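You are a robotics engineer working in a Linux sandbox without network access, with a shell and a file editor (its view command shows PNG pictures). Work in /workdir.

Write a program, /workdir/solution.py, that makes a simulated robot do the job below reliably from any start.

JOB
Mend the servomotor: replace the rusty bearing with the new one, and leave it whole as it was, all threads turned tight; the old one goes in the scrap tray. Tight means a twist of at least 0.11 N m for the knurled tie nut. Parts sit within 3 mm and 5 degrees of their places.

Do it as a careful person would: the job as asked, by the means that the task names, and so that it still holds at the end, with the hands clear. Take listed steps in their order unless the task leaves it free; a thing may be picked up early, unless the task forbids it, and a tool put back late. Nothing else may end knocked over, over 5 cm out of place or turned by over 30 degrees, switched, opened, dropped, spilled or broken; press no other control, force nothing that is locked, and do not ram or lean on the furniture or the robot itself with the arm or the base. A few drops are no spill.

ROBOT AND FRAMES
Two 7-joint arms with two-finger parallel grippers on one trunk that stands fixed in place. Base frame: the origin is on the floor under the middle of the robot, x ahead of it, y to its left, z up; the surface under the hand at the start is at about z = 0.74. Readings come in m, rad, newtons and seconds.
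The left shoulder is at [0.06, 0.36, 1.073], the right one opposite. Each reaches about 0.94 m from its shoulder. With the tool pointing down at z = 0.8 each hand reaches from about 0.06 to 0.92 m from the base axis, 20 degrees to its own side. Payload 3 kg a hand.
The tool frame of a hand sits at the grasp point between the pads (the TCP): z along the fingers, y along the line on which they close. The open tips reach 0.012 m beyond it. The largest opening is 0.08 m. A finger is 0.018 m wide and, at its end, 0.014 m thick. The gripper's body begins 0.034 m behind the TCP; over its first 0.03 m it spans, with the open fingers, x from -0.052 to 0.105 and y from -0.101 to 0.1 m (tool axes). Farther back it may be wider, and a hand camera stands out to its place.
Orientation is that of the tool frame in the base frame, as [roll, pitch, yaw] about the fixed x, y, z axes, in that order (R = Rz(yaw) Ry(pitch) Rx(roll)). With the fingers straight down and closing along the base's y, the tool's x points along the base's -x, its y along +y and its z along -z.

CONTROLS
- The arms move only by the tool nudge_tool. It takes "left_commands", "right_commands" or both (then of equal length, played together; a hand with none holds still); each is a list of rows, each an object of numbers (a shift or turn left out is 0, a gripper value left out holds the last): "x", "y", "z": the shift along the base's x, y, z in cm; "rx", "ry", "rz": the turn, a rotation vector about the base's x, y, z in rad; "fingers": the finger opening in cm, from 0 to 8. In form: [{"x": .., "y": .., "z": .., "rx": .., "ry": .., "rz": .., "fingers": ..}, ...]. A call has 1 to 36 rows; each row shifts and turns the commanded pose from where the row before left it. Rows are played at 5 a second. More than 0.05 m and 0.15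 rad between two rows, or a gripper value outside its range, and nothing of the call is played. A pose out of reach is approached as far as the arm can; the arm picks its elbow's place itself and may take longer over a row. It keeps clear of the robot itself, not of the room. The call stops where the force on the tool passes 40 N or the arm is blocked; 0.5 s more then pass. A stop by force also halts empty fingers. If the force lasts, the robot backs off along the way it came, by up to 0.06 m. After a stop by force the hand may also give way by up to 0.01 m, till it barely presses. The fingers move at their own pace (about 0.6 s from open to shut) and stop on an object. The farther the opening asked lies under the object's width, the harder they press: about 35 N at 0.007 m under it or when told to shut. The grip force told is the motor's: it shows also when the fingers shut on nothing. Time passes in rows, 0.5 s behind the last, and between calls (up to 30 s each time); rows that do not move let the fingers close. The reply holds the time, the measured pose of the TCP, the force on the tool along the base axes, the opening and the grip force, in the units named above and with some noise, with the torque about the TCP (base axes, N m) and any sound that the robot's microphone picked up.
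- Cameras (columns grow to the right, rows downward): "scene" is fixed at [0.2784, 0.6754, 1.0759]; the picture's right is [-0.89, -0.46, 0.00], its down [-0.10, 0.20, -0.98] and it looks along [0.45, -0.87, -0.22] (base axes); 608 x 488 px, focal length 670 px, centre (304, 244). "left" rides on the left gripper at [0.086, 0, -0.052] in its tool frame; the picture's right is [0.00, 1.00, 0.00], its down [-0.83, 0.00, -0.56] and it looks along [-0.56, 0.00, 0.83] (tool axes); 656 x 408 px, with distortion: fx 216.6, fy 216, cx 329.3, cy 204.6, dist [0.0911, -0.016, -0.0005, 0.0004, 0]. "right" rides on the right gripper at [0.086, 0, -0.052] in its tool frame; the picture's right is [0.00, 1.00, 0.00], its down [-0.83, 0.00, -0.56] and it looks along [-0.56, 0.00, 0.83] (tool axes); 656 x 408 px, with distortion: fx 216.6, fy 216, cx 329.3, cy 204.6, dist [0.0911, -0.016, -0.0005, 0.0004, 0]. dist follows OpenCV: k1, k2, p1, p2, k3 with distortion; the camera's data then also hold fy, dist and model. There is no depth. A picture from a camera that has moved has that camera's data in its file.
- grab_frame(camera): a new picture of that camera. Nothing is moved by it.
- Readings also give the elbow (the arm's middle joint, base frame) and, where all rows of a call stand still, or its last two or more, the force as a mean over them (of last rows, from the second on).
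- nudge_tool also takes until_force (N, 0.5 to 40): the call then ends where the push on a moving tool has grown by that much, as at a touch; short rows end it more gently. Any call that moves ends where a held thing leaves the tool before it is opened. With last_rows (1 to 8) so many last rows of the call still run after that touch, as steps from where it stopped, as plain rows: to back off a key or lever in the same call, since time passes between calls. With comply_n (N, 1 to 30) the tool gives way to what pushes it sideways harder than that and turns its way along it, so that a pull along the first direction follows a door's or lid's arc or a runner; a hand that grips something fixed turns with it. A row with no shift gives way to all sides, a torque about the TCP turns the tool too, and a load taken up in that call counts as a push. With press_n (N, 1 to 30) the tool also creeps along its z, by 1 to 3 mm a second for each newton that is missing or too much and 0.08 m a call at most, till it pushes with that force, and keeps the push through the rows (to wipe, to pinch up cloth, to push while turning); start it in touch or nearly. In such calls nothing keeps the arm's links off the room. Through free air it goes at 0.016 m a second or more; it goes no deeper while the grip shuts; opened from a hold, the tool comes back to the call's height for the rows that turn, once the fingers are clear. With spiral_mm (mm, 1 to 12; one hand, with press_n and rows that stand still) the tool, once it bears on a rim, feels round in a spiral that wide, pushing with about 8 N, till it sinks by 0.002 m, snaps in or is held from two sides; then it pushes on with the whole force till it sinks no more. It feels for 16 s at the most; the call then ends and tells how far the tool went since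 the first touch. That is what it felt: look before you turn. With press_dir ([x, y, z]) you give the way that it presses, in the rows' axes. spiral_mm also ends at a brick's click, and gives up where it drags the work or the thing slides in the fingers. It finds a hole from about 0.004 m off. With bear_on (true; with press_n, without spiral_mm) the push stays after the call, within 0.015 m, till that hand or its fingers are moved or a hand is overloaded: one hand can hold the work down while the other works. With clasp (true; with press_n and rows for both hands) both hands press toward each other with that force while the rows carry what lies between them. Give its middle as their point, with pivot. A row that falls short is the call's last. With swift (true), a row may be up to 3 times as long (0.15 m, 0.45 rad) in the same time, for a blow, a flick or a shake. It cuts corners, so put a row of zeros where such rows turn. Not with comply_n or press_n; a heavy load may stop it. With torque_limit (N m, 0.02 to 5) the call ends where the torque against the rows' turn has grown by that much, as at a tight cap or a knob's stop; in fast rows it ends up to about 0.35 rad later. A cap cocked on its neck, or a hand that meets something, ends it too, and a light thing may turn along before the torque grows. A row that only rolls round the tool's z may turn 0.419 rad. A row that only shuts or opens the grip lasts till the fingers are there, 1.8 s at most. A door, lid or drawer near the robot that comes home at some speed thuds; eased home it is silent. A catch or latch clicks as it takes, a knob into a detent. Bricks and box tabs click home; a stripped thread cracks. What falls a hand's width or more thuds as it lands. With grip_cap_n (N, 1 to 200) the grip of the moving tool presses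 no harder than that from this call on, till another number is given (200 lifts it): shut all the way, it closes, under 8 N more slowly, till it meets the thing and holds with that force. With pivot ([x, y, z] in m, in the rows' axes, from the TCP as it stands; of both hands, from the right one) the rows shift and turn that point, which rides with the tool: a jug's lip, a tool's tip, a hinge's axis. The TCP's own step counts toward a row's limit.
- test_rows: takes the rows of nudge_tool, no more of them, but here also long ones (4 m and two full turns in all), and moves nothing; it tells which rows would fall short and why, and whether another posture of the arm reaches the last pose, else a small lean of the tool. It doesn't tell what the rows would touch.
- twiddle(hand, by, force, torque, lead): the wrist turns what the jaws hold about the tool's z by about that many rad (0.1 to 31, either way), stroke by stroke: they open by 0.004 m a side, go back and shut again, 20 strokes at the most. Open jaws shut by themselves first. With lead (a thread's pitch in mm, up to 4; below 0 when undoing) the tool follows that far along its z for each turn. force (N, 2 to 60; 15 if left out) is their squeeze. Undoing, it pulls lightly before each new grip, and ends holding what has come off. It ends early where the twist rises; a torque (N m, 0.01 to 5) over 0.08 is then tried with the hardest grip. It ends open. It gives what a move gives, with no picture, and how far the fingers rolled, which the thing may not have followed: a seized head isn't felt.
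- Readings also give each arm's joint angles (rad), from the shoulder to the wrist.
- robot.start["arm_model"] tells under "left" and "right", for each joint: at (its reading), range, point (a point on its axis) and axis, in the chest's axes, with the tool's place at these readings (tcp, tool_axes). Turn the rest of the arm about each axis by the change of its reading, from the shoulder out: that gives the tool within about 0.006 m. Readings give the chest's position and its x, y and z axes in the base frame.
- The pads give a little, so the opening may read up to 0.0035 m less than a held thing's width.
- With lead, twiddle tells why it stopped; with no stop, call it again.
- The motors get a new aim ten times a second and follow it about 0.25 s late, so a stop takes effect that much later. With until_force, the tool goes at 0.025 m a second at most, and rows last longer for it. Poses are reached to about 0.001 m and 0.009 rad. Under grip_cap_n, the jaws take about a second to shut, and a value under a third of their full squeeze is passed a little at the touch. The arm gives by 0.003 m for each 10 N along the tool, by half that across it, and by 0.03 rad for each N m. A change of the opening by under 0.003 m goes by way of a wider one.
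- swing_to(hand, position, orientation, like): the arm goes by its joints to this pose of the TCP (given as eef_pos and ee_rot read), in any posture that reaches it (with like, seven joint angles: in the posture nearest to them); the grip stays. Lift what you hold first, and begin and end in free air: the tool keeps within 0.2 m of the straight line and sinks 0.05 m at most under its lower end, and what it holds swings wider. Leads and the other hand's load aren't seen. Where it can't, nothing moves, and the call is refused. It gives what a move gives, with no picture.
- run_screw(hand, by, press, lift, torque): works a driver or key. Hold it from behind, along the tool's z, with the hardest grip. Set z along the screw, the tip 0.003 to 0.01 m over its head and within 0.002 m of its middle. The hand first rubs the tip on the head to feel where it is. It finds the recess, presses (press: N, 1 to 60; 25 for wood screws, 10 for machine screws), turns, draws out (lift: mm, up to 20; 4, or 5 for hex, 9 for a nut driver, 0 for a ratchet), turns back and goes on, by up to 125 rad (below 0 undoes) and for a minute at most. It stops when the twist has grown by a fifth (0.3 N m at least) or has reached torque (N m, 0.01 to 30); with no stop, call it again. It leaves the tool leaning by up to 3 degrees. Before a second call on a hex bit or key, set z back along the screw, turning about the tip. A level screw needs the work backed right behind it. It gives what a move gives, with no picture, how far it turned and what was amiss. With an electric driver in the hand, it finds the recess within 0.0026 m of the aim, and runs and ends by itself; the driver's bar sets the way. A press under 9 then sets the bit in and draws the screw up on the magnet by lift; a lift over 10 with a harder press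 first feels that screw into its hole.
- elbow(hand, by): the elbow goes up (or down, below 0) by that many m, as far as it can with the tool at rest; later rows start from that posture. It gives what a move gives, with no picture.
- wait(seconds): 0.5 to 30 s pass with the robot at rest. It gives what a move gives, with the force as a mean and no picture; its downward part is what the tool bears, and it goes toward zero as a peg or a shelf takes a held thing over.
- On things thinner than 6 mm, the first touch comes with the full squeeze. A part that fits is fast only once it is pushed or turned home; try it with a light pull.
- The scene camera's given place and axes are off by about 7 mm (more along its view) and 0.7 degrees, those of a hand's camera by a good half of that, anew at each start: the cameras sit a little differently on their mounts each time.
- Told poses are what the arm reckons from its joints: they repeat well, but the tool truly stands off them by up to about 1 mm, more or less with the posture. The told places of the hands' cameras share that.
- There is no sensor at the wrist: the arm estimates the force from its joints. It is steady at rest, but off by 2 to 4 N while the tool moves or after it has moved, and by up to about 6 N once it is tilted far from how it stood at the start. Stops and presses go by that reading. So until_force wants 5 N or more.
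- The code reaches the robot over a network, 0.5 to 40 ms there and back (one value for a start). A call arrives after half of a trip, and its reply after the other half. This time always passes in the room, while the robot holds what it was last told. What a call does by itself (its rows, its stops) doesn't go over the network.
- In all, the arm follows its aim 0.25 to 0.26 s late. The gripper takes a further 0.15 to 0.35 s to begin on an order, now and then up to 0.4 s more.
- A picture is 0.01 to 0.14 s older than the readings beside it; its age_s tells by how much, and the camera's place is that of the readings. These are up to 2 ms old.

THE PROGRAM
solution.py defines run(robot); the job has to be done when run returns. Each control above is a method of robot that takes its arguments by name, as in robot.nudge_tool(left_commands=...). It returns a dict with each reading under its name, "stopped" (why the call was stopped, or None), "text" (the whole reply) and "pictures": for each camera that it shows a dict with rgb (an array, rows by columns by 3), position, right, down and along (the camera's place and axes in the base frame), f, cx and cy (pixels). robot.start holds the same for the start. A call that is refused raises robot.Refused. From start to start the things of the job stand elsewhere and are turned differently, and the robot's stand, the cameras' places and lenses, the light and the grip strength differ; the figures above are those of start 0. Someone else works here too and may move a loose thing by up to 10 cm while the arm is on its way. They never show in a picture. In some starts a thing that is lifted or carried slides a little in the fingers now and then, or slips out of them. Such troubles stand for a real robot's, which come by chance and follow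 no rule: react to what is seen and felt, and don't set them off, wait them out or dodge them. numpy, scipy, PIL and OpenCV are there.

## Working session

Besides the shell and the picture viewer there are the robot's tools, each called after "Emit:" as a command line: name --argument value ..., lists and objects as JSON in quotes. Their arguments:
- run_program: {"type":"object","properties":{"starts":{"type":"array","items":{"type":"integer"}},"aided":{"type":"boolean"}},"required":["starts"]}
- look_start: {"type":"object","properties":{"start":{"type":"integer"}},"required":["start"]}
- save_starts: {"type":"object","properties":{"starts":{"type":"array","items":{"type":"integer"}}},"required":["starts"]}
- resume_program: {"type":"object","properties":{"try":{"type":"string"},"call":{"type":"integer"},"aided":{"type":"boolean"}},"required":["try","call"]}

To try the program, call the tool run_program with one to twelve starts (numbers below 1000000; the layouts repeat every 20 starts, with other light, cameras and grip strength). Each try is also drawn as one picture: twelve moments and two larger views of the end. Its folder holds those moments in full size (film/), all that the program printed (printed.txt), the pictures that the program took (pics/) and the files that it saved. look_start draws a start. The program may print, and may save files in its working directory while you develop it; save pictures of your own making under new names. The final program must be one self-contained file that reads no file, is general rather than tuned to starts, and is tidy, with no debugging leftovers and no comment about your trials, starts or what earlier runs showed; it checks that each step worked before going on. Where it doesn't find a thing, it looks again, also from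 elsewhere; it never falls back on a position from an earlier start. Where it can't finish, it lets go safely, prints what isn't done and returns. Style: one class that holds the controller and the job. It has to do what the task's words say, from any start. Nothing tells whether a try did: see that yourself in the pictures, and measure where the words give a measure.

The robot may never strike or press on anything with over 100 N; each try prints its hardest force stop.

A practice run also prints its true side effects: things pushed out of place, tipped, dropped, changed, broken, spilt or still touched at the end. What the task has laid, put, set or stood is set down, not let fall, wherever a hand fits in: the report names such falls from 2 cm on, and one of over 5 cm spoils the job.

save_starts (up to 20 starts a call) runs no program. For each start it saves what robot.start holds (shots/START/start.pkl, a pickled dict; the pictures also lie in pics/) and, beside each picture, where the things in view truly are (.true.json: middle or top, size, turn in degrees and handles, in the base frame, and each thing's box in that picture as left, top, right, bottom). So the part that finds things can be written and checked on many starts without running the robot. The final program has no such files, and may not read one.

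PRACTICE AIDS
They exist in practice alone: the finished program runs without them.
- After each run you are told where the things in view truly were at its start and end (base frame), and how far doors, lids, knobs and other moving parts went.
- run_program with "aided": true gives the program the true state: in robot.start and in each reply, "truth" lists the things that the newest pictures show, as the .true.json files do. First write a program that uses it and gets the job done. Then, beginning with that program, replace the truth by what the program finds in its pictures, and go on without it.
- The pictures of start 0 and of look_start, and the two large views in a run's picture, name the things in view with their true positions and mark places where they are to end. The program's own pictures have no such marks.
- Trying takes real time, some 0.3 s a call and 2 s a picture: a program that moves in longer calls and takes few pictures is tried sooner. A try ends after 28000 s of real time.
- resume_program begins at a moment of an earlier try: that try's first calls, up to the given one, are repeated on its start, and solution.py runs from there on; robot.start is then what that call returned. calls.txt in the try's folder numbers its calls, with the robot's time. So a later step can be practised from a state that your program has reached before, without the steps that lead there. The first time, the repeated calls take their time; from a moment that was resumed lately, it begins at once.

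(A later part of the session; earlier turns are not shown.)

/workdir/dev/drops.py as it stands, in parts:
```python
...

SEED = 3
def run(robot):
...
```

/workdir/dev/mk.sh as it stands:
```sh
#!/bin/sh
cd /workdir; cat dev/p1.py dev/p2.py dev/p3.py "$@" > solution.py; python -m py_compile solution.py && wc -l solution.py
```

Emit:
run_program --starts '[100,101,102,103,104,105,106,107,108,109]'

```text
start 100: the program ran to its end; ended at 783 s after 498 calls; force stops 0; side effects: none; picture: runs/027_start100/film.png
truly, at the start (base frame, m): motor service stand middle [0.671, -0.03, 0.785], turned -88.0 degrees; new bearing middle [0.61, 0.169, 0.758], turned -89.0 degrees; motor front cap middle [0.671, -0.03, 0.813], turned -88.0 degrees; knurled tie nut middle [0.693, -0.006, 0.831], turned -88.0 degrees; knurled tie nut middle [0.648, -0.055, 0.831], turned -88.0 degrees; belt pulley middle [0.671, -0.03, 0.837], turned -88.0 degrees; scrap tray top [0.666, -0.265, 0.744], turned -76.0 degrees; scrap tray middle [0.666, -0.265, 0.752], turned -76.0 degrees; motor parts board middle [0.669, 0.24, 0.75], turned -89.0 degrees; blue shop towel middle [0.619, 0.482, 0.756], its own corners [[0.639, 0.469, 0.741], [0.676, 0.534, 0.756], [0.671, 0.525, 0.763], [0.545, 0.396, 0.741]], 27% lying open; servomotor leaflet middle [0.92, -0.002, 0.873], turned -95.0 degrees
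truly, at the end (base frame, m): motor service stand middle [0.671, -0.031, 0.785], turned -88.0 degrees; motor rotor middle [0.67, -0.031, 0.801], turned -88.0 degrees; motor front cap middle [0.671, -0.031, 0.813], turned -88.0 degrees; knurled tie nut middle [0.693, -0.007, 0.831], turned -168.0 degrees; knurled tie nut middle [0.648, -0.055, 0.831], turned -169.0 degrees; belt pulley middle [0.67, -0.031, 0.837], turned -70.0 degrees; rusty bearing middle [0.665, -0.265, 0.747], turned -84.0 degrees; scrap tray top [0.666, -0.265, 0.744], turned -76.0 degrees; blue shop towel middle [0.619, 0.482, 0.756], its own corners [[0.639, 0.469, 0.741], [0.676, 0.534, 0.756], [0.671, 0.525, 0.763], [0.545, 0.396, 0.741]], 27% lying open; scrap tray middle [0.666, -0.265, 0.752], turned -76.0 degrees; motor parts board middle [0.669, 0.24, 0.75], turned -89.0 degrees
The servomotor is mended.

start 101: the program ran to its end; ended at 786 s after 495 calls; force stops 0; side effects: none; picture: runs/027_start101/film.png
truly, at the start (base frame, m): motor service stand middle [0.57, -0.133, 0.785], turned -135.0 degrees; new bearing middle [0.53, 0.121, 0.758], turned -97.0 degrees; motor front cap middle [0.57, -0.133, 0.813], turned -135.0 degrees; knurled tie nut middle [0.603, -0.134, 0.831], turned -135.0 degrees; knurled tie nut middle [0.537, -0.133, 0.831], turned -135.0 degrees; belt pulley middle [0.57, -0.133, 0.837], turned -135.0 degrees; scrap tray top [0.63, -0.347, 0.744], turned -88.0 degrees; scrap tray middle [0.63, -0.347, 0.752], turned -88.0 degrees; motor parts board middle [0.598, 0.183, 0.75], turned -97.0 degrees
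truly, at the end (base frame, m): motor service stand middle [0.57, -0.133, 0.785], turned -135.0 degrees; motor rotor middle [0.57, -0.133, 0.801], turned -136.0 degrees; motor front cap middle [0.571, -0.132, 0.813], turned -135.0 degrees; knurled tie nut middle [0.603, -0.133, 0.831], turned 142.0 degrees; knurled tie nut middle [0.537, -0.133, 0.831], turned 142.0 degrees; belt pulley middle [0.57, -0.133, 0.837], turned -138.0 degrees; rusty bearing middle [0.63, -0.344, 0.747], turned -133.0 degrees; scrap tray top [0.631, -0.347, 0.744], turned -88.0 degrees; scrap tray middle [0.631, -0.347, 0.752], turned -88.0 degrees; motor parts board middle [0.598, 0.183, 0.75], turned -97.0 degrees; yellow duster middle [0.838, 0.443, 0.754], its own corners [[0.74, 0.375, 0.754], [0.746, 0.445, 0.745], [0.947, 0.479, 0.741], [0.85, 0.378, 0.742]], 34% lying open
The servomotor is mended.

start 102: the program ran to its end; ended at 783 s after 495 calls; force stops 0; side effects: none; picture: runs/027_start102/film.png
truly, at the start (base frame, m): motor service stand middle [0.636, -0.041, 0.785], turned -136.0 degrees; new bearing middle [0.527, 0.201, 0.758], turned -91.0 degrees; motor front cap middle [0.636, -0.041, 0.813], turned -136.0 degrees; knurled tie nut middle [0.669, -0.041, 0.831], turned -136.0 degrees; knurled tie nut middle [0.602, -0.04, 0.831], turned -136.0 degrees; belt pulley middle [0.636, -0.041, 0.837], turned -136.0 degrees; scrap tray top [0.628, -0.241, 0.744], turned -127.0 degrees; scrap tray middle [0.628, -0.241, 0.752], turned -127.0 degrees; motor parts board middle [0.587, 0.271, 0.75], turned -91.0 degrees
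truly, at the end (base frame, m): motor service stand middle [0.635, -0.04, 0.785], turned -136.0 degrees; motor rotor middle [0.635, -0.04, 0.801], turned -136.0 degrees; motor front cap middle [0.636, -0.041, 0.813], turned -137.0 degrees; knurled tie nut middle [0.669, -0.041, 0.831], turned 122.0 degrees; knurled tie nut middle [0.602, -0.039, 0.831], turned 124.0 degrees; belt pulley middle [0.635, -0.04, 0.837], turned -135.0 degrees; rusty bearing middle [0.627, -0.241, 0.747], turned -143.0 degrees; scrap tray top [0.628, -0.241, 0.744], turned -127.0 degrees; blue shop towel middle [0.568, 0.532, 0.756], its own corners [[0.589, 0.52, 0.741], [0.626, 0.585, 0.756], [0.621, 0.575, 0.763], [0.495, 0.446, 0.741]], 27% lying open; motor parts board middle [0.587, 0.271, 0.75], turned -91.0 degrees; scrap tray middle [0.628, -0.241, 0.752], turned -127.0 degrees
The servomotor is mended.

start 103: the program ran to its end; ended at 776 s after 495 calls; force stops 0; side effects: none; picture: runs/027_start103/film.png
truly, at the start (base frame, m): motor service stand middle [0.528, -0.061, 0.785], turned -71.0 degrees; new bearing middle [0.549, 0.209, 0.758], turned -100.0 degrees; motor front cap middle [0.528, -0.061, 0.813], turned -71.0 degrees; knurled tie nut middle [0.543, -0.031, 0.831], turned -71.0 degrees; knurled tie nut middle [0.514, -0.09, 0.831], turned -71.0 degrees; belt pulley middle [0.528, -0.061, 0.837], turned -71.0 degrees; scrap tray top [0.596, -0.253, 0.744], turned -127.0 degrees; motor parts board middle [0.62, 0.268, 0.75], turned -100.0 degrees; servomotor leaflet middle [0.884, 0.036, 0.873], turned -87.0 degrees; scrap tray middle [0.596, -0.253, 0.752], turned -127.0 degrees
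truly, at the end (base frame, m): motor service stand middle [0.528, -0.06, 0.785], turned -71.0 degrees; motor rotor middle [0.527, -0.06, 0.801], turned -70.0 degrees; motor front cap middle [0.528, -0.06, 0.813], turned -71.0 degrees; knurled tie nut middle [0.542, -0.03, 0.831], turned -125.0 degrees; knurled tie nut middle [0.513, -0.09, 0.831], turned -117.0 degrees; belt pulley middle [0.527, -0.06, 0.837], turned -67.0 degrees; rusty bearing middle [0.593, -0.251, 0.747], turned -76.0 degrees; scrap tray top [0.596, -0.253, 0.744], turned -127.0 degrees; scrap tray middle [0.596, -0.253, 0.752], turned -127.0 degrees; motor parts board middle [0.62, 0.268, 0.75], turned -100.0 degrees
The servomotor is mended.

start 104: the program ran to its end; ended at 782 s after 492 calls; force stops 0; side effects: none; picture: runs/027_start104/film.png
truly, at the start (base frame, m): motor service stand middle [0.608, -0.117, 0.785], turned -133.0 degrees; new bearing middle [0.646, 0.073, 0.758], turned -86.0 degrees; motor front cap middle [0.608, -0.117, 0.813], turned -133.0 degrees; knurled tie nut middle [0.642, -0.116, 0.831], turned -133.0 degrees; knurled tie nut middle [0.575, -0.118, 0.831], turned -133.0 degrees; belt pulley middle [0.608, -0.117, 0.837], turned -133.0 degrees; scrap tray top [0.685, -0.308, 0.744], turned -75.0 degrees; scrap tray middle [0.685, -0.308, 0.752], turned -75.0 degrees; motor parts board middle [0.701, 0.147, 0.75], turned -86.0 degrees; blue shop towel middle [0.668, 0.432, 0.756], its own corners [[0.689, 0.42, 0.741], [0.726, 0.485, 0.756], [0.721, 0.475, 0.763], [0.595, 0.346, 0.741]], 27% lying open
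truly, at the end (base frame, m): motor service stand middle [0.608, -0.118, 0.785], turned -133.0 degrees; motor rotor middle [0.609, -0.118, 0.801], turned -132.0 degrees; motor front cap middle [0.609, -0.118, 0.813], turned -133.0 degrees; knurled tie nut middle [0.642, -0.117, 0.831], turned 136.0 degrees; knurled tie nut middle [0.575, -0.119, 0.831], turned 137.0 degrees; belt pulley middle [0.609, -0.118, 0.837], turned -123.0 degrees; rusty bearing middle [0.686, -0.307, 0.747], turned -128.0 degrees; scrap tray top [0.686, -0.307, 0.744], turned -75.0 degrees; blue shop towel middle [0.668, 0.432, 0.756], its own corners [[0.689, 0.42, 0.741], [0.726, 0.485, 0.756], [0.721, 0.475, 0.763], [0.595, 0.346, 0.741]], 27% lying open; scrap tray middle [0.686, -0.307, 0.752], turned -75.0 degrees; motor parts board middle [0.701, 0.147, 0.75], turned -86.0 degrees
The servomotor is mended.

start 105: the program ran to its end; ended at 774 s after 495 calls; force stops 0; side effects: none; picture: runs/027_start105/film.png
truly, at the start (base frame, m): motor service stand middle [0.658, -0.057, 0.785], turned -79.0 degrees; new bearing middle [0.577, 0.175, 0.758], turned -89.0 degrees; motor front cap middle [0.658, -0.057, 0.813], turned -79.0 degrees; knurled tie nut middle [0.676, -0.029, 0.831], turned -79.0 degrees; knurled tie nut middle [0.639, -0.084, 0.831], turned -79.0 degrees; belt pulley middle [0.658, -0.057, 0.837], turned -79.0 degrees; scrap tray top [0.658, -0.231, 0.744], turned -72.0 degrees; motor parts board middle [0.636, 0.246, 0.75], turned -89.0 degrees; scrap tray middle [0.658, -0.231, 0.752], turned -72.0 degrees; servomotor leaflet middle [0.935, 0.014, 0.873], turned -85.0 degrees
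truly, at the end (base frame, m): motor service stand middle [0.657, -0.057, 0.785], turned -79.0 degrees; motor rotor middle [0.657, -0.057, 0.801], turned -79.0 degrees; motor front cap middle [0.657, -0.057, 0.813], turned -79.0 degrees; knurled tie nut middle [0.676, -0.029, 0.831], turned -153.0 degrees; knurled tie nut middle [0.639, -0.084, 0.831], turned -146.0 degrees; belt pulley middle [0.657, -0.057, 0.837], turned -62.0 degrees; rusty bearing middle [0.657, -0.231, 0.747], turned -79.0 degrees; scrap tray top [0.658, -0.231, 0.744], turned -72.0 degrees; blue shop towel middle [0.618, 0.532, 0.756], its own corners [[0.639, 0.52, 0.741], [0.676, 0.585, 0.756], [0.671, 0.575, 0.763], [0.545, 0.446, 0.741]], 27% lying open; motor parts board middle [0.636, 0.246, 0.75], turned -89.0 degrees; scrap tray middle [0.658, -0.231, 0.752], turned -72.0 degrees
The servomotor is mended.

start 106: the program ran to its end; ended at 767 s after 495 calls; force stops 0; side effects: none; picture: runs/027_start106/film.png
truly, at the start (base frame, m): motor service stand middle [0.607, 0.102, 0.785], turned -49.0 degrees; new bearing middle [0.611, 0.305, 0.758], turned -71.0 degrees; motor front cap middle [0.607, 0.102, 0.813], turned -49.0 degrees; knurled tie nut middle [0.61, 0.136, 0.831], turned -49.0 degrees; knurled tie nut middle [0.605, 0.069, 0.831], turned -49.0 degrees; belt pulley middle [0.607, 0.102, 0.837], turned -49.0 degrees; scrap tray top [0.651, -0.15, 0.744], turned -87.0 degrees; motor parts board middle [0.646, 0.391, 0.75], turned -71.0 degrees; scrap tray middle [0.651, -0.15, 0.752], turned -87.0 degrees; blue shop towel middle [0.619, 0.632, 0.756], its own corners [[0.639, 0.619, 0.741], [0.676, 0.684, 0.756], [0.671, 0.675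, 0.763], [0.545, 0.546, 0.741]], 27% lying open
truly, at the end (base frame, m): motor service stand middle [0.607, 0.103, 0.785], turned -49.0 degrees; motor rotor middle [0.607, 0.103, 0.801], turned -49.0 degrees; motor front cap middle [0.607, 0.103, 0.813], turned -49.0 degrees; knurled tie nut middle [0.61, 0.136, 0.831], turned 173.0 degrees; knurled tie nut middle [0.605, 0.07, 0.831], turned 176.0 degrees; belt pulley middle [0.607, 0.103, 0.837], turned -16.0 degrees; rusty bearing middle [0.652, -0.151, 0.747], turned -76.0 degrees; scrap tray top [0.651, -0.15, 0.744], turned -87.0 degrees; motor parts board middle [0.646, 0.391, 0.75], turned -71.0 degrees; blue shop towel middle [0.619, 0.632, 0.756], its own corners [[0.639, 0.619, 0.741], [0.676, 0.684, 0.756], [0.671, 0.675, 0.763], [0.545, 0.546, 0.741]], 27% lying open; scrap tray middle [0.651, -0.15, 0.752], turned -87.0 degrees
The servomotor is mended.

start 107: the program ran to its end; ended at 767 s after 497 calls; force stops 0; side effects: none; picture: runs/027_start107/film.png
truly, at the start (base frame, m): motor service stand middle [0.574, -0.028, 0.785], turned -21.0 degrees; new bearing middle [0.606, 0.175, 0.758], turned -71.0 degrees; motor front cap middle [0.574, -0.028, 0.813], turned -21.0 degrees; knurled tie nut middle [0.561, 0.003, 0.831], turned -21.0 degrees; knurled tie nut middle [0.588, -0.058, 0.831], turned -21.0 degrees; belt pulley middle [0.574, -0.028, 0.837], turned -21.0 degrees; scrap tray top [0.643, -0.244, 0.744], turned -59.0 degrees; scrap tray middle [0.643, -0.244, 0.752], turned -59.0 degrees; motor parts board middle [0.639, 0.261, 0.75], turned -71.0 degrees; servomotor leaflet middle [0.933, 0.041, 0.873], turned -88.0 degrees; blue shop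 towel middle [0.619, 0.532, 0.756], its own corners [[0.639, 0.519, 0.741], [0.676, 0.584, 0.756], [0.671, 0.575, 0.763], [0.545, 0.446, 0.741]], 27% lying open
truly, at the end (base frame, m): motor service stand middle [0.573, -0.028, 0.785], turned -21.0 degrees; motor rotor middle [0.573, -0.029, 0.801], turned -21.0 degrees; motor front cap middle [0.573, -0.029, 0.813], turned -21.0 degrees; knurled tie nut middle [0.56, 0.002, 0.831], turned -123.0 degrees; knurled tie nut middle [0.587, -0.059, 0.831], turned -124.0 degrees; belt pulley middle [0.573, -0.029, 0.837], turned -7.0 degrees; rusty bearing middle [0.644, -0.243, 0.747], turned 10.0 degrees; scrap tray top [0.643, -0.245, 0.744], turned -59.0 degrees; motor parts board middle [0.639, 0.261, 0.75], turned -71.0 degrees; scrap tray middle [0.643, -0.245, 0.752], turned -59.0 degrees
The servomotor is mended.

start 108: the program ran to its end; ended at 773 s after 493 calls; force stops 0; side effects: none; picture: runs/027_start108/film.png
truly, at the start (base frame, m): motor service stand middle [0.672, -0.086, 0.785], turned -105.0 degrees; new bearing middle [0.606, 0.132, 0.758], turned -78.0 degrees; motor front cap middle [0.672, -0.086, 0.813], turned -105.0 degrees; knurled tie nut middle [0.701, -0.069, 0.831], turned -105.0 degrees; knurled tie nut middle [0.643, -0.103, 0.831], turned -105.0 degrees; belt pulley middle [0.672, -0.086, 0.837], turned -105.0 degrees; scrap tray top [0.667, -0.307, 0.744], turned -96.0 degrees; motor parts board middle [0.65, 0.213, 0.75], turned -78.0 degrees; servomotor leaflet middle [0.926, -0.007, 0.873], turned -94.0 degrees; scrap tray middle [0.667, -0.307, 0.752], turned -96.0 degrees; blue shop towel middle [0.618, 0.482, 0.756], its own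 corners [[0.639, 0.47, 0.741], [0.676, 0.535, 0.756], [0.671, 0.525, 0.763], [0.545, 0.396, 0.741]], 27% lying open
truly, at the end (base frame, m): motor service stand middle [0.672, -0.086, 0.785], turned -105.0 degrees; motor rotor middle [0.672, -0.087, 0.801], turned -104.0 degrees; motor front cap middle [0.673, -0.087, 0.813], turned -105.0 degrees; knurled tie nut middle [0.701, -0.07, 0.831], turned 163.0 degrees; knurled tie nut middle [0.644, -0.103, 0.831], turned 160.0 degrees; belt pulley middle [0.672, -0.087, 0.837], turned -74.0 degrees; rusty bearing middle [0.67, -0.307, 0.747], turned -100.0 degrees; scrap tray top [0.667, -0.307, 0.744], turned -96.0 degrees; blue shop towel middle [0.618, 0.482, 0.756], its own corners [[0.639, 0.47, 0.741], [0.676, 0.535, 0.756], [0.671, 0.525, 0.763], [0.545, 0.396, 0.741]], 27% lying open; scrap tray middle [0.667, -0.307, 0.752], turned -96.0 degrees; motor parts board middle [0.65, 0.213, 0.75], turned -78.0 degrees
The servomotor is mended.

start 109: the program ran to its end; ended at 794 s after 514 calls; force stops 0; side effects: none; picture: runs/027_start109/film.png
truly, at the start (base frame, m): motor service stand middle [0.56, -0.025, 0.785], turned -86.0 degrees; new bearing middle [0.525, 0.248, 0.758], turned -111.0 degrees; motor front cap middle [0.56, -0.025, 0.813], turned -86.0 degrees; knurled tie nut middle [0.582, 0.0, 0.831], turned -86.0 degrees; knurled tie nut middle [0.538, -0.05, 0.831], turned -86.0 degrees; belt pulley middle [0.56, -0.025, 0.837], turned -86.0 degrees; scrap tray top [0.595, -0.229, 0.744], turned -117.0 degrees; scrap tray middle [0.595, -0.229, 0.752], turned -117.0 degrees; motor parts board middle [0.606, 0.292, 0.75], turned -111.0 degrees; servomotor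 leaflet middle [0.892, -0.003, 0.873], turned -92.0 degrees; blue shop towel middle [0.568, 0.532, 0.756], its own corners [[0.589, 0.52, 0.741], [0.626, 0.585, 0.756], [0.621, 0.575, 0.763], [0.495, 0.446, 0.741]], 27% lying open
truly, at the end (base frame, m): motor service stand middle [0.559, -0.025, 0.785], turned -86.0 degrees; motor rotor middle [0.559, -0.024, 0.801], turned -87.0 degrees; motor front cap middle [0.559, -0.024, 0.813], turned -86.0 degrees; knurled tie nut middle [0.581, 0.0, 0.831], turned -164.0 degrees; knurled tie nut middle [0.537, -0.05, 0.831], turned -159.0 degrees; belt pulley middle [0.559, -0.024, 0.837], turned -78.0 degrees; rusty bearing middle [0.595, -0.23, 0.747], turned -85.0 degrees; scrap tray top [0.595, -0.229, 0.744], turned -117.0 degrees; motor parts board middle [0.606, 0.292, 0.75], turned -111.0 degrees; scrap tray middle [0.595, -0.229, 0.752], turned -117.0 degrees
The servomotor is mended.
```

View /workdir/runs/027_start109/film.png

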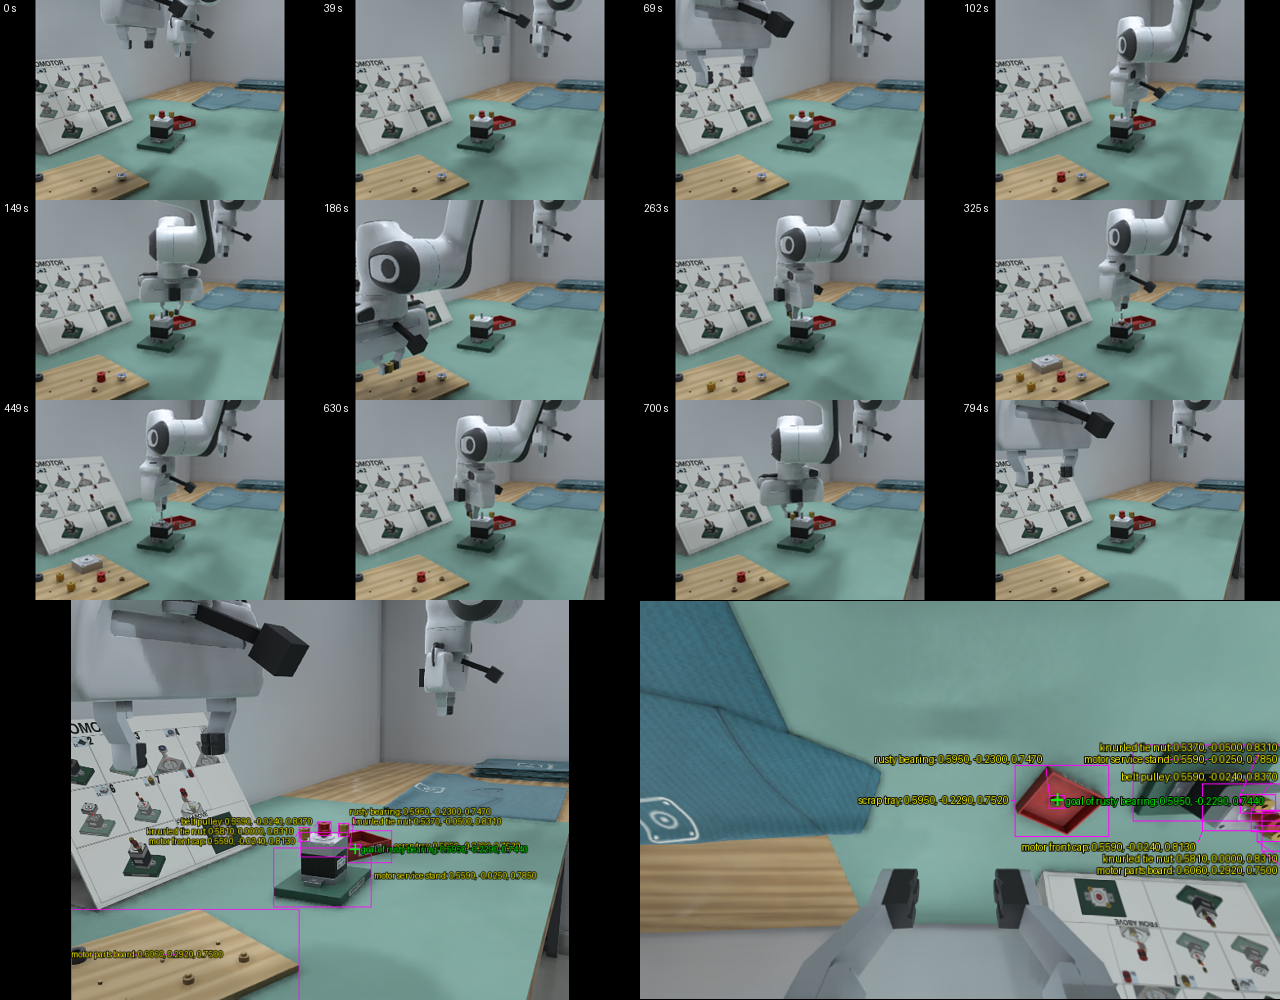

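```bash
cd /workdir; cp solution.py dev/good_027.py; ls runs/027_start109 runs/027_start109/film; ls runs/027_start109/pics | wc -l; grep -n twiddle runs/027_start10[09]/calls.txt | cut -c1-400; grep -h twiddle runs/026_start3/log.txt runs/025_start20/log.txt | head -3; grep -h "'torque': 0.12" runs/025_start20/log.txt
```

```text
runs/027_start109:
calls.txt
film
film.png
pics
printed.txt
solution.py

runs/027_start109/film:
00_0s.png
01_39s.png
02_69s.png
03_102s.png
04_149s.png
05_186s.png
06_263s.png
07_325s.png
08_449s.png
09_630s.png
10_700s.png
11_794s.png
116
runs/027_start100/calls.txt:376:376 586.2 s twiddle
runs/027_start100/calls.txt:449:449 715.3 s twiddle
runs/027_start109/calls.txt:392:392 598.1 s twiddle
runs/027_start109/calls.txt:465:465 726.5 s twiddle
screw_down {'hand': 'left', 'by': 9.0, 'force': 30, 'torque': 0.12, 'lead': 0.8} t=580.7 p=[648.2 -53.9 842.9] e=[-0.5  0.1  0.4] yaw=-91 pitch=-0 F=[0.3, 0.8, 0.9] w=0.026 g=0.1 q7=-0.82 the twist at the wrist rose to the torque asked for ['fingers rolled: 0.035', 'strokes: 2', 'nut -166.0 0.831 0']
screw_down {'hand': 'left', 'by': 9.0, 'force': 30, 'torque': 0.12, 'lead': 0.8} t=713.2 p=[693.4  -5.2 842.5] e=[-0.2  0.3  0. ] yaw=-82 pitch=0 F=[-0.6, -0.8, -0.7] w=0.0259 g=0.1 q7=-0.785 the twist at the wrist rose to the torque asked for ['fingers rolled: 0.035', 'strokes: 2', 'nut -162.0 0.831 0']
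```

Emit:
run_program --starts '[110,111,112,113,114,115,116,117,118,119,2022,4035]'

```text
start 110: the program ran to its end; ended at 772 s after 493 calls; force stops 0; side effects: none; picture: runs/028_start110/film.png
truly, at the start (base frame, m): motor service stand middle [0.504, -0.055, 0.785], turned -68.0 degrees; new bearing middle [0.556, 0.219, 0.758], turned -85.0 degrees; motor front cap middle [0.504, -0.055, 0.813], turned -68.0 degrees; knurled tie nut middle [0.517, -0.025, 0.831], turned -68.0 degrees; knurled tie nut middle [0.491, -0.086, 0.831], turned -68.0 degrees; belt pulley middle [0.504, -0.055, 0.837], turned -68.0 degrees; scrap tray top [0.636, -0.26, 0.744], turned -72.0 degrees; motor parts board middle [0.609, 0.294, 0.75], turned -85.0 degrees; scrap tray middle [0.636, -0.26, 0.752], turned -72.0 degrees; servomotor leaflet middle [0.882, 0.014, 0.873], turned -92.0 degrees
truly, at the end (base frame, m): motor service stand middle [0.504, -0.055, 0.785], turned -68.0 degrees; motor rotor middle [0.504, -0.056, 0.801], turned -69.0 degrees; motor front cap middle [0.504, -0.056, 0.813], turned -69.0 degrees; knurled tie nut middle [0.517, -0.025, 0.831], turned -144.0 degrees; knurled tie nut middle [0.491, -0.086, 0.831], turned -135.0 degrees; belt pulley middle [0.504, -0.056, 0.837], turned -47.0 degrees; rusty bearing middle [0.636, -0.259, 0.747], turned -81.0 degrees; scrap tray top [0.636, -0.26, 0.744], turned -72.0 degrees; blue shop towel middle [0.568, 0.532, 0.756], its own corners [[0.589, 0.52, 0.741], [0.626, 0.585, 0.756], [0.621, 0.575, 0.763], [0.495, 0.446, 0.741]], 27% lying open; motor parts board middle [0.609, 0.294, 0.75], turned -85.0 degrees; scrap tray middle [0.636, -0.26, 0.752], turned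 -72.0 degrees
The servomotor is mended.

start 111: the program ran to its end; ended at 776 s after 493 calls; force stops 0; side effects: none; picture: runs/028_start111/film.png
truly, at the start (base frame, m): motor service stand middle [0.617, -0.104, 0.785], turned -88.0 degrees; new bearing middle [0.539, 0.196, 0.758], turned -104.0 degrees; motor front cap middle [0.617, -0.104, 0.813], turned -88.0 degrees; knurled tie nut middle [0.64, -0.079, 0.831], turned -88.0 degrees; knurled tie nut middle [0.595, -0.128, 0.831], turned -88.0 degrees; belt pulley middle [0.617, -0.104, 0.837], turned -88.0 degrees; scrap tray top [0.636, -0.314, 0.744], turned -113.0 degrees; scrap tray middle [0.636, -0.314, 0.752], turned -113.0 degrees; motor parts board middle [0.615, 0.25, 0.75], turned -104.0 degrees; servomotor leaflet middle [0.882, -0.029, 0.873], turned -89.0 degrees
truly, at the end (base frame, m): motor service stand middle [0.617, -0.103, 0.785], turned -88.0 degrees; motor rotor middle [0.617, -0.103, 0.801], turned -88.0 degrees; motor front cap middle [0.617, -0.103, 0.813], turned -88.0 degrees; knurled tie nut middle [0.64, -0.079, 0.831], turned -166.0 degrees; knurled tie nut middle [0.594, -0.128, 0.831], turned -165.0 degrees; belt pulley middle [0.617, -0.103, 0.837], turned -84.0 degrees; rusty bearing middle [0.636, -0.313, 0.747], turned -92.0 degrees; scrap tray top [0.636, -0.314, 0.744], turned -113.0 degrees; blue shop towel middle [0.568, 0.482, 0.756], its own corners [[0.589, 0.47, 0.741], [0.626, 0.535, 0.756], [0.621, 0.525, 0.763], [0.495, 0.396, 0.741]], 27% lying open; scrap tray middle [0.636, -0.314, 0.752], turned -113.0 degrees; motor parts board middle [0.615, 0.25, 0.75], turned -104.0 degrees
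The servomotor is mended.

start 112: the program ran to its end; ended at 758 s after 493 calls; force stops 0; side effects: none; picture: runs/028_start112/film.png
truly, at the start (base frame, m): motor service stand middle [0.616, -0.015, 0.785], turned -104.0 degrees; new bearing middle [0.616, 0.207, 0.758], turned -70.0 degrees; motor front cap middle [0.616, -0.015, 0.813], turned -104.0 degrees; knurled tie nut middle [0.644, 0.002, 0.831], turned -104.0 degrees; knurled tie nut middle [0.587, -0.032, 0.831], turned -104.0 degrees; belt pulley middle [0.616, -0.015, 0.837], turned -104.0 degrees; scrap tray top [0.676, -0.264, 0.744], turned -67.0 degrees; motor parts board middle [0.649, 0.293, 0.75], turned -70.0 degrees; scrap tray middle [0.676, -0.264, 0.752], turned -67.0 degrees; blue shop towel middle [0.619, 0.532, 0.756], its own corners [[0.639, 0.519, 0.741], [0.676, 0.584, 0.756], [0.671, 0.575, 0.763], [0.545, 0.446, 0.741]], 27% lying open
truly, at the end (base frame, m): motor service stand middle [0.615, -0.015, 0.785], turned -104.0 degrees; motor rotor middle [0.615, -0.015, 0.801], turned -105.0 degrees; motor front cap middle [0.616, -0.015, 0.813], turned -104.0 degrees; knurled tie nut middle [0.644, 0.002, 0.831], turned 160.0 degrees; knurled tie nut middle [0.587, -0.032, 0.831], turned 163.0 degrees; belt pulley middle [0.615, -0.015, 0.837], turned -53.0 degrees; rusty bearing middle [0.676, -0.264, 0.747], turned -101.0 degrees; scrap tray top [0.676, -0.264, 0.744], turned -67.0 degrees; blue shop towel middle [0.619, 0.532, 0.756], its own corners [[0.639, 0.519, 0.741], [0.676, 0.584, 0.756], [0.671, 0.575, 0.763], [0.545, 0.446, 0.741]], 27% lying open; motor parts board middle [0.649, 0.293, 0.75], turned -70.0 degrees;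 scrap tray middle [0.676, -0.264, 0.752], turned -67.0 degrees
The servomotor is mended.

start 113: the program ran to its end; ended at 789 s after 500 calls; force stops 0; side effects: none; picture: runs/028_start113/film.png
truly, at the start (base frame, m): motor service stand middle [0.572, -0.113, 0.785], turned -58.0 degrees; new bearing middle [0.649, 0.116, 0.758], turned -85.0 degrees; motor front cap middle [0.572, -0.113, 0.813], turned -58.0 degrees; knurled tie nut middle [0.579, -0.081, 0.831], turned -58.0 degrees; knurled tie nut middle [0.564, -0.146, 0.831], turned -58.0 degrees; belt pulley middle [0.572, -0.113, 0.837], turned -58.0 degrees; scrap tray top [0.787, -0.111, 0.744], turned 175.0 degrees; motor parts board middle [0.703, 0.19, 0.75], turned -85.0 degrees; blue shop towel middle [0.668, 0.432, 0.756], its own corners [[0.689, 0.42, 0.741], [0.726, 0.485, 0.756], [0.721, 0.475, 0.763], [0.595, 0.346, 0.741]], 27% lying open; scrap tray middle [0.787, -0.111, 0.752], turned 175.0 degrees; servomotor leaflet middle [0.996, -0.064, 0.873], turned -90.0 degrees
truly, at the end (base frame, m): motor service stand middle [0.572, -0.113, 0.785], turned -58.0 degrees; motor rotor middle [0.572, -0.114, 0.801], turned -58.0 degrees; motor front cap middle [0.572, -0.114, 0.813], turned -58.0 degrees; knurled tie nut middle [0.579, -0.081, 0.831], turned -98.0 degrees; knurled tie nut middle [0.564, -0.146, 0.831], turned -101.0 degrees; belt pulley middle [0.572, -0.114, 0.837], turned -38.0 degrees; rusty bearing middle [0.788, -0.111, 0.747], turned -53.0 degrees; scrap tray top [0.788, -0.111, 0.744], turned 175.0 degrees; blue shop towel middle [0.668, 0.432, 0.756], its own corners [[0.689, 0.42, 0.741], [0.726, 0.485, 0.756], [0.721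, 0.475, 0.763], [0.595, 0.346, 0.741]], 27% lying open; motor parts board middle [0.703, 0.19, 0.75], turned -85.0 degrees
The servomotor is mended.

start 114: the program ran to its end; ended at 808 s after 514 calls; force stops 0; side effects: none; picture: runs/028_start114/film.png
truly, at the start (base frame, m): motor service stand middle [0.578, 0.083, 0.785], turned -113.0 degrees; new bearing middle [0.62, 0.239, 0.758], turned -79.0 degrees; motor front cap middle [0.578, 0.083, 0.813], turned -113.0 degrees; knurled tie nut middle [0.609, 0.095, 0.831], turned -113.0 degrees; knurled tie nut middle [0.547, 0.07, 0.831], turned -113.0 degrees; belt pulley middle [0.578, 0.083, 0.837], turned -113.0 degrees; scrap tray top [0.665, -0.211, 0.744], turned -69.0 degrees; scrap tray middle [0.665, -0.211, 0.752], turned -69.0 degrees; motor parts board middle [0.666, 0.319, 0.75], turned -79.0 degrees; servomotor leaflet middle [0.943, 0.044, 0.873], turned -93.0 degrees
truly, at the end (base frame, m): motor service stand middle [0.578, 0.083, 0.785], turned -113.0 degrees; motor rotor middle [0.578, 0.083, 0.801], turned -113.0 degrees; motor front cap middle [0.578, 0.083, 0.813], turned -113.0 degrees; knurled tie nut middle [0.609, 0.095, 0.831], turned 158.0 degrees; knurled tie nut middle [0.547, 0.071, 0.831], turned 158.0 degrees; belt pulley middle [0.578, 0.083, 0.837], turned -87.0 degrees; rusty bearing middle [0.665, -0.211, 0.747], turned -112.0 degrees; scrap tray top [0.665, -0.211, 0.744], turned -69.0 degrees; motor parts board middle [0.666, 0.319, 0.75], turned -79.0 degrees; scrap tray middle [0.665, -0.211, 0.752], turned -69.0 degrees
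The servomotor is mended.

start 115: the program ran to its end; ended at 780 s after 498 calls; force stops 0; side effects: none; picture: runs/028_start115/film.png
truly, at the start (base frame, m): motor service stand middle [0.655, -0.022, 0.785], turned -77.0 degrees; new bearing middle [0.597, 0.243, 0.758], turned -87.0 degrees; motor front cap middle [0.655, -0.022, 0.813], turned -77.0 degrees; knurled tie nut middle [0.673, 0.006, 0.831], turned -77.0 degrees; knurled tie nut middle [0.637, -0.05, 0.831], turned -77.0 degrees; belt pulley middle [0.655, -0.022, 0.837], turned -77.0 degrees; scrap tray top [0.653, -0.202, 0.744], turned -87.0 degrees; motor parts board middle [0.653, 0.317, 0.75], turned -87.0 degrees; scrap tray middle [0.653, -0.202, 0.752], turned -87.0 degrees
truly, at the end (base frame, m): motor service stand middle [0.656, -0.022, 0.785], turned -78.0 degrees; motor rotor middle [0.656, -0.021, 0.801], turned -78.0 degrees; motor front cap middle [0.656, -0.021, 0.813], turned -77.0 degrees; knurled tie nut middle [0.673, 0.006, 0.831], turned -142.0 degrees; knurled tie nut middle [0.638, -0.05, 0.831], turned -137.0 degrees; belt pulley middle [0.656, -0.021, 0.837], turned -55.0 degrees; rusty bearing middle [0.653, -0.203, 0.747], turned -74.0 degrees; scrap tray top [0.653, -0.202, 0.744], turned -87.0 degrees; motor parts board middle [0.653, 0.317, 0.75], turned -87.0 degrees; blue shop towel middle [0.619, 0.582, 0.756], its own corners [[0.639, 0.569, 0.741], [0.676, 0.634, 0.756], [0.671, 0.625, 0.763], [0.545, 0.496, 0.741]], 27% lying open; scrap tray middle [0.653, -0.202, 0.752], turned -87.0 degrees
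The servomotor is mended.

start 116: the program ran to its end; ended at 826 s after 528 calls; force stops 0; side effects: none; picture: runs/028_start116/film.png
truly, at the start (base frame, m): motor service stand middle [0.617, -0.052, 0.785], turned -94.0 degrees; new bearing middle [0.522, 0.118, 0.758], turned -97.0 degrees; motor front cap middle [0.617, -0.052, 0.813], turned -94.0 degrees; knurled tie nut middle [0.642, -0.03, 0.831], turned -94.0 degrees; knurled tie nut middle [0.592, -0.074, 0.831], turned -94.0 degrees; belt pulley middle [0.617, -0.052, 0.837], turned -94.0 degrees; scrap tray top [0.671, -0.227, 0.744], turned -172.0 degrees; motor parts board middle [0.591, 0.18, 0.75], turned -97.0 degrees; scrap tray middle [0.671, -0.227, 0.752], turned -172.0 degrees; blue shop towel middle [0.568, 0.432, 0.756], its own corners [[0.589, 0.42, 0.741], [0.626, 0.485, 0.756], [0.621, 0.475, 0.763], [0.495, 0.346, 0.741]], 27% lying open
truly, at the end (base frame, m): motor service stand middle [0.617, -0.051, 0.785], turned -94.0 degrees; motor rotor middle [0.617, -0.051, 0.801], turned -94.0 degrees; motor front cap middle [0.617, -0.051, 0.813], turned -94.0 degrees; knurled tie nut middle [0.642, -0.03, 0.831], turned -169.0 degrees; knurled tie nut middle [0.592, -0.073, 0.831], turned -174.0 degrees; belt pulley middle [0.617, -0.051, 0.837], turned -62.0 degrees; rusty bearing middle [0.67, -0.225, 0.747], turned -46.0 degrees; scrap tray top [0.67, -0.226, 0.744], turned -172.0 degrees; motor parts board middle [0.591, 0.18, 0.75], turned -97.0 degrees; scrap tray middle [0.67, -0.226, 0.752], turned -172.0 degrees; yellow duster middle [0.838, 0.443, 0.754], its own corners [[0.74, 0.375, 0.754], [0.746, 0.445, 0.745], [0.947, 0.479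, 0.741], [0.85, 0.378, 0.742]], 34% lying open
something is in the way of the cap at 313 s
The servomotor is mended.

start 117: the program ran to its end; ended at 757 s after 494 calls; force stops 0; side effects: none; picture: runs/028_start117/film.png
truly, at the start (base frame, m): motor service stand middle [0.537, 0.103, 0.785], turned -74.0 degrees; new bearing middle [0.568, 0.27, 0.758], turned -84.0 degrees; motor front cap middle [0.537, 0.103, 0.813], turned -74.0 degrees; knurled tie nut middle [0.553, 0.132, 0.831], turned -74.0 degrees; knurled tie nut middle [0.52, 0.074, 0.831], turned -74.0 degrees; belt pulley middle [0.537, 0.103, 0.837], turned -74.0 degrees; scrap tray top [0.624, -0.182, 0.744], turned -108.0 degrees; scrap tray middle [0.624, -0.182, 0.752], turned -108.0 degrees; motor parts board middle [0.62, 0.346, 0.75], turned -84.0 degrees
truly, at the end (base frame, m): motor service stand middle [0.536, 0.104, 0.785], turned -75.0 degrees; motor rotor middle [0.536, 0.104, 0.801], turned -75.0 degrees; motor front cap middle [0.536, 0.104, 0.813], turned -75.0 degrees; knurled tie nut middle [0.552, 0.133, 0.831], turned -152.0 degrees; knurled tie nut middle [0.52, 0.075, 0.831], turned -147.0 degrees; belt pulley middle [0.536, 0.104, 0.837], turned -48.0 degrees; rusty bearing middle [0.624, -0.182, 0.747], turned -73.0 degrees; scrap tray top [0.624, -0.182, 0.744], turned -108.0 degrees; motor parts board middle [0.62, 0.346, 0.75], turned -84.0 degrees; blue shop towel middle [0.568, 0.582, 0.756], its own corners [[0.589, 0.57, 0.741], [0.626, 0.635, 0.756], [0.621, 0.625, 0.763], [0.495, 0.496, 0.741]], 27% lying open; scrap tray middle [0.624, -0.182, 0.752], turned -108.0 degrees
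The servomotor is mended.

start 118: the program ran to its end; ended at 778 s after 509 calls; force stops 0; side effects: none; picture: runs/028_start118/film.png
truly, at the start (base frame, m): motor service stand middle [0.54, -0.081, 0.785], turned -151.0 degrees; new bearing middle [0.51, 0.199, 0.758], turned -112.0 degrees; motor front cap middle [0.54, -0.081, 0.813], turned -151.0 degrees; knurled tie nut middle [0.572, -0.09, 0.831], turned -151.0 degrees; knurled tie nut middle [0.508, -0.072, 0.831], turned -151.0 degrees; belt pulley middle [0.54, -0.081, 0.837], turned -151.0 degrees; scrap tray top [0.624, -0.309, 0.744], turned -95.0 degrees; scrap tray middle [0.624, -0.309, 0.752], turned -95.0 degrees; motor parts board middle [0.591, 0.242, 0.75], turned -112.0 degrees; servomotor leaflet middle [0.875, -0.053, 0.873], turned -85.0 degrees
truly, at the end (base frame, m): motor service stand middle [0.541, -0.081, 0.785], turned -151.0 degrees; motor rotor middle [0.541, -0.082, 0.801], turned -151.0 degrees; motor front cap middle [0.541, -0.082, 0.813], turned -150.0 degrees; knurled tie nut middle [0.573, -0.09, 0.831], turned 132.0 degrees; knurled tie nut middle [0.509, -0.072, 0.831], turned 122.0 degrees; belt pulley middle [0.541, -0.082, 0.837], turned -159.0 degrees; rusty bearing middle [0.624, -0.309, 0.747], turned -147.0 degrees; scrap tray top [0.624, -0.309, 0.744], turned -95.0 degrees; blue shop towel middle [0.568, 0.482, 0.756], its own corners [[0.589, 0.47, 0.741], [0.626, 0.535, 0.756], [0.621, 0.525, 0.763], [0.495, 0.396, 0.741]], 27% lying open; scrap tray middle [0.624, -0.309, 0.752], turned -95.0 degrees; motor parts board middle [0.591, 0.242, 0.75], turned -112.0 degrees
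the new bearing slipped out of the fingers at 385 s
The servomotor is mended.

start 119: the program ran to its end; ended at 765 s after 492 calls; force stops 0; side effects: none; picture: runs/028_start119/film.png
truly, at the start (base frame, m): motor service stand middle [0.487, 0.087, 0.785], turned -63.0 degrees; motor rotor middle [0.487, 0.087, 0.801], turned -63.0 degrees; new bearing middle [0.55, 0.262, 0.758], turned -86.0 degrees; motor front cap middle [0.487, 0.087, 0.813], turned -63.0 degrees; knurled tie nut middle [0.497, 0.119, 0.831], turned -63.0 degrees; knurled tie nut middle [0.476, 0.056, 0.831], turned -63.0 degrees; belt pulley middle [0.487, 0.087, 0.837], turned -63.0 degrees; scrap tray top [0.603, -0.209, 0.744], turned -67.0 degrees; motor parts board middle [0.605, 0.336, 0.75], turned -86.0 degrees; scrap tray middle [0.603, -0.209, 0.752], turned -67.0 degrees; blue shop towel middle [0.568, 0.582, 0.756], its own corners [[0.589, 0.57, 0.741], [0.626, 0.635, 0.756], [0.621, 0.625, 0.763], [0.495, 0.496, 0.741]], 27% lying open; servomotor leaflet middle [0.875, 0.075, 0.873], turned -101.0 degrees
truly, at the end (base frame, m): motor service stand middle [0.487, 0.087, 0.785], turned -64.0 degrees; motor rotor middle [0.487, 0.087, 0.801], turned -63.0 degrees; motor front cap middle [0.487, 0.087, 0.813], turned -64.0 degrees; knurled tie nut middle [0.497, 0.119, 0.831], turned -117.0 degrees; knurled tie nut middle [0.476, 0.056, 0.831], turned -106.0 degrees; belt pulley middle [0.487, 0.087, 0.837], turned -39.0 degrees; rusty bearing middle [0.603, -0.209, 0.747], turned -71.0 degrees; scrap tray top [0.603, -0.209, 0.744], turned -67.0 degrees; motor parts board middle [0.605, 0.336, 0.75], turned -86.0 degrees; blue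 shop towel middle [0.568, 0.582, 0.756], its own corners [[0.589, 0.57, 0.741], [0.626, 0.635, 0.756], [0.621, 0.625, 0.763], [0.495, 0.496, 0.741]], 27% lying open; scrap tray middle [0.603, -0.209, 0.752], turned -67.0 degrees
The servomotor is mended.

start 2022: the program ran to its end; ended at 778 s after 498 calls; force stops 0; side effects: none; picture: runs/028_start2022/film.png
truly, at the start (base frame, m): motor service stand middle [0.636, -0.041, 0.785], turned -136.0 degrees; new bearing middle [0.527, 0.201, 0.758], turned -91.0 degrees; motor front cap middle [0.636, -0.041, 0.813], turned -136.0 degrees; knurled tie nut middle [0.669, -0.041, 0.831], turned -136.0 degrees; knurled tie nut middle [0.602, -0.04, 0.831], turned -136.0 degrees; belt pulley middle [0.636, -0.041, 0.837], turned -136.0 degrees; scrap tray top [0.628, -0.241, 0.744], turned -127.0 degrees; scrap tray middle [0.628, -0.241, 0.752], turned -127.0 degrees; motor parts board middle [0.587, 0.271, 0.75], turned -91.0 degrees; servomotor leaflet middle [0.891, 0.014, 0.873], turned -85.0 degrees
truly, at the end (base frame, m): motor service stand middle [0.636, -0.04, 0.785], turned -136.0 degrees; motor rotor middle [0.636, -0.04, 0.801], turned -136.0 degrees; motor front cap middle [0.636, -0.04, 0.813], turned -136.0 degrees; knurled tie nut middle [0.669, -0.041, 0.831], turned 129.0 degrees; knurled tie nut middle [0.603, -0.039, 0.831], turned 134.0 degrees; belt pulley middle [0.636, -0.04, 0.837], turned -134.0 degrees; rusty bearing middle [0.627, -0.242, 0.747], turned -145.0 degrees; scrap tray top [0.628, -0.241, 0.744], turned -126.0 degrees; blue shop towel middle [0.568, 0.532, 0.756], its own corners [[0.589, 0.52, 0.741], [0.626, 0.585, 0.756], [0.621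, 0.575, 0.763], [0.495, 0.446, 0.741]], 27% lying open; motor parts board middle [0.587, 0.271, 0.75], turned -91.0 degrees; scrap tray middle [0.628, -0.241, 0.752], turned -126.0 degrees
The servomotor is mended.

start 4035: the program ran to its end; ended at 928 s after 575 calls; force stops 0; side effects: none; picture: runs/028_start4035/film.png
truly, at the start (base frame, m): motor service stand middle [0.655, -0.021, 0.785], turned -77.0 degrees; new bearing middle [0.597, 0.243, 0.758], turned -87.0 degrees; motor front cap middle [0.655, -0.021, 0.813], turned -77.0 degrees; knurled tie nut middle [0.673, 0.007, 0.831], turned -77.0 degrees; knurled tie nut middle [0.637, -0.049, 0.831], turned -77.0 degrees; belt pulley middle [0.655, -0.021, 0.837], turned -77.0 degrees; scrap tray top [0.653, -0.202, 0.744], turned -87.0 degrees; motor parts board middle [0.653, 0.317, 0.75], turned -87.0 degrees; scrap tray middle [0.653, -0.202, 0.752], turned -87.0 degrees; blue shop towel middle [0.618, 0.582, 0.756], its own corners [[0.639, 0.57, 0.741], [0.676, 0.635, 0.756], [0.671, 0.625, 0.763], [0.545, 0.496, 0.741]], 27% lying open; servomotor leaflet middle [0.934, 0.093, 0.873], turned -83.0 degrees
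truly, at the end (base frame, m): motor service stand middle [0.655, -0.022, 0.785], turned -77.0 degrees; motor rotor middle [0.655, -0.022, 0.801], turned -77.0 degrees; motor front cap middle [0.655, -0.022, 0.813], turned -78.0 degrees; knurled tie nut middle [0.673, 0.006, 0.831], turned 168.0 degrees; knurled tie nut middle [0.637, -0.05, 0.831], turned -144.0 degrees; belt pulley middle [0.655, -0.022, 0.837], turned -56.0 degrees; rusty bearing middle [0.653, -0.202, 0.747], turned -74.0 degrees; scrap tray top [0.653, -0.202, 0.744], turned -87.0 degrees; motor parts board middle [0.653, 0.317, 0.75], turned -87.0 degrees; blue shop towel middle [0.618, 0.582, 0.756], its own corners [[0.639, 0.57, 0.741], [0.676, 0.635, 0.756], [0.671, 0.625, 0.763], [0.545, 0.496, 0.741]], 27% lying open; scrap tray middle [0.653, -0.202, 0.752], turned -87.0 degrees
the second nut slipped out of the fingers at 608 s
The servomotor is mended.
```

```bash
cd /workdir; sed -i 's/^SEED = 3/SEED = 4/' dev/drops.py; dev/mk.sh dev/debug.py dev/drops.py
```

```text
1462 solution.py
```

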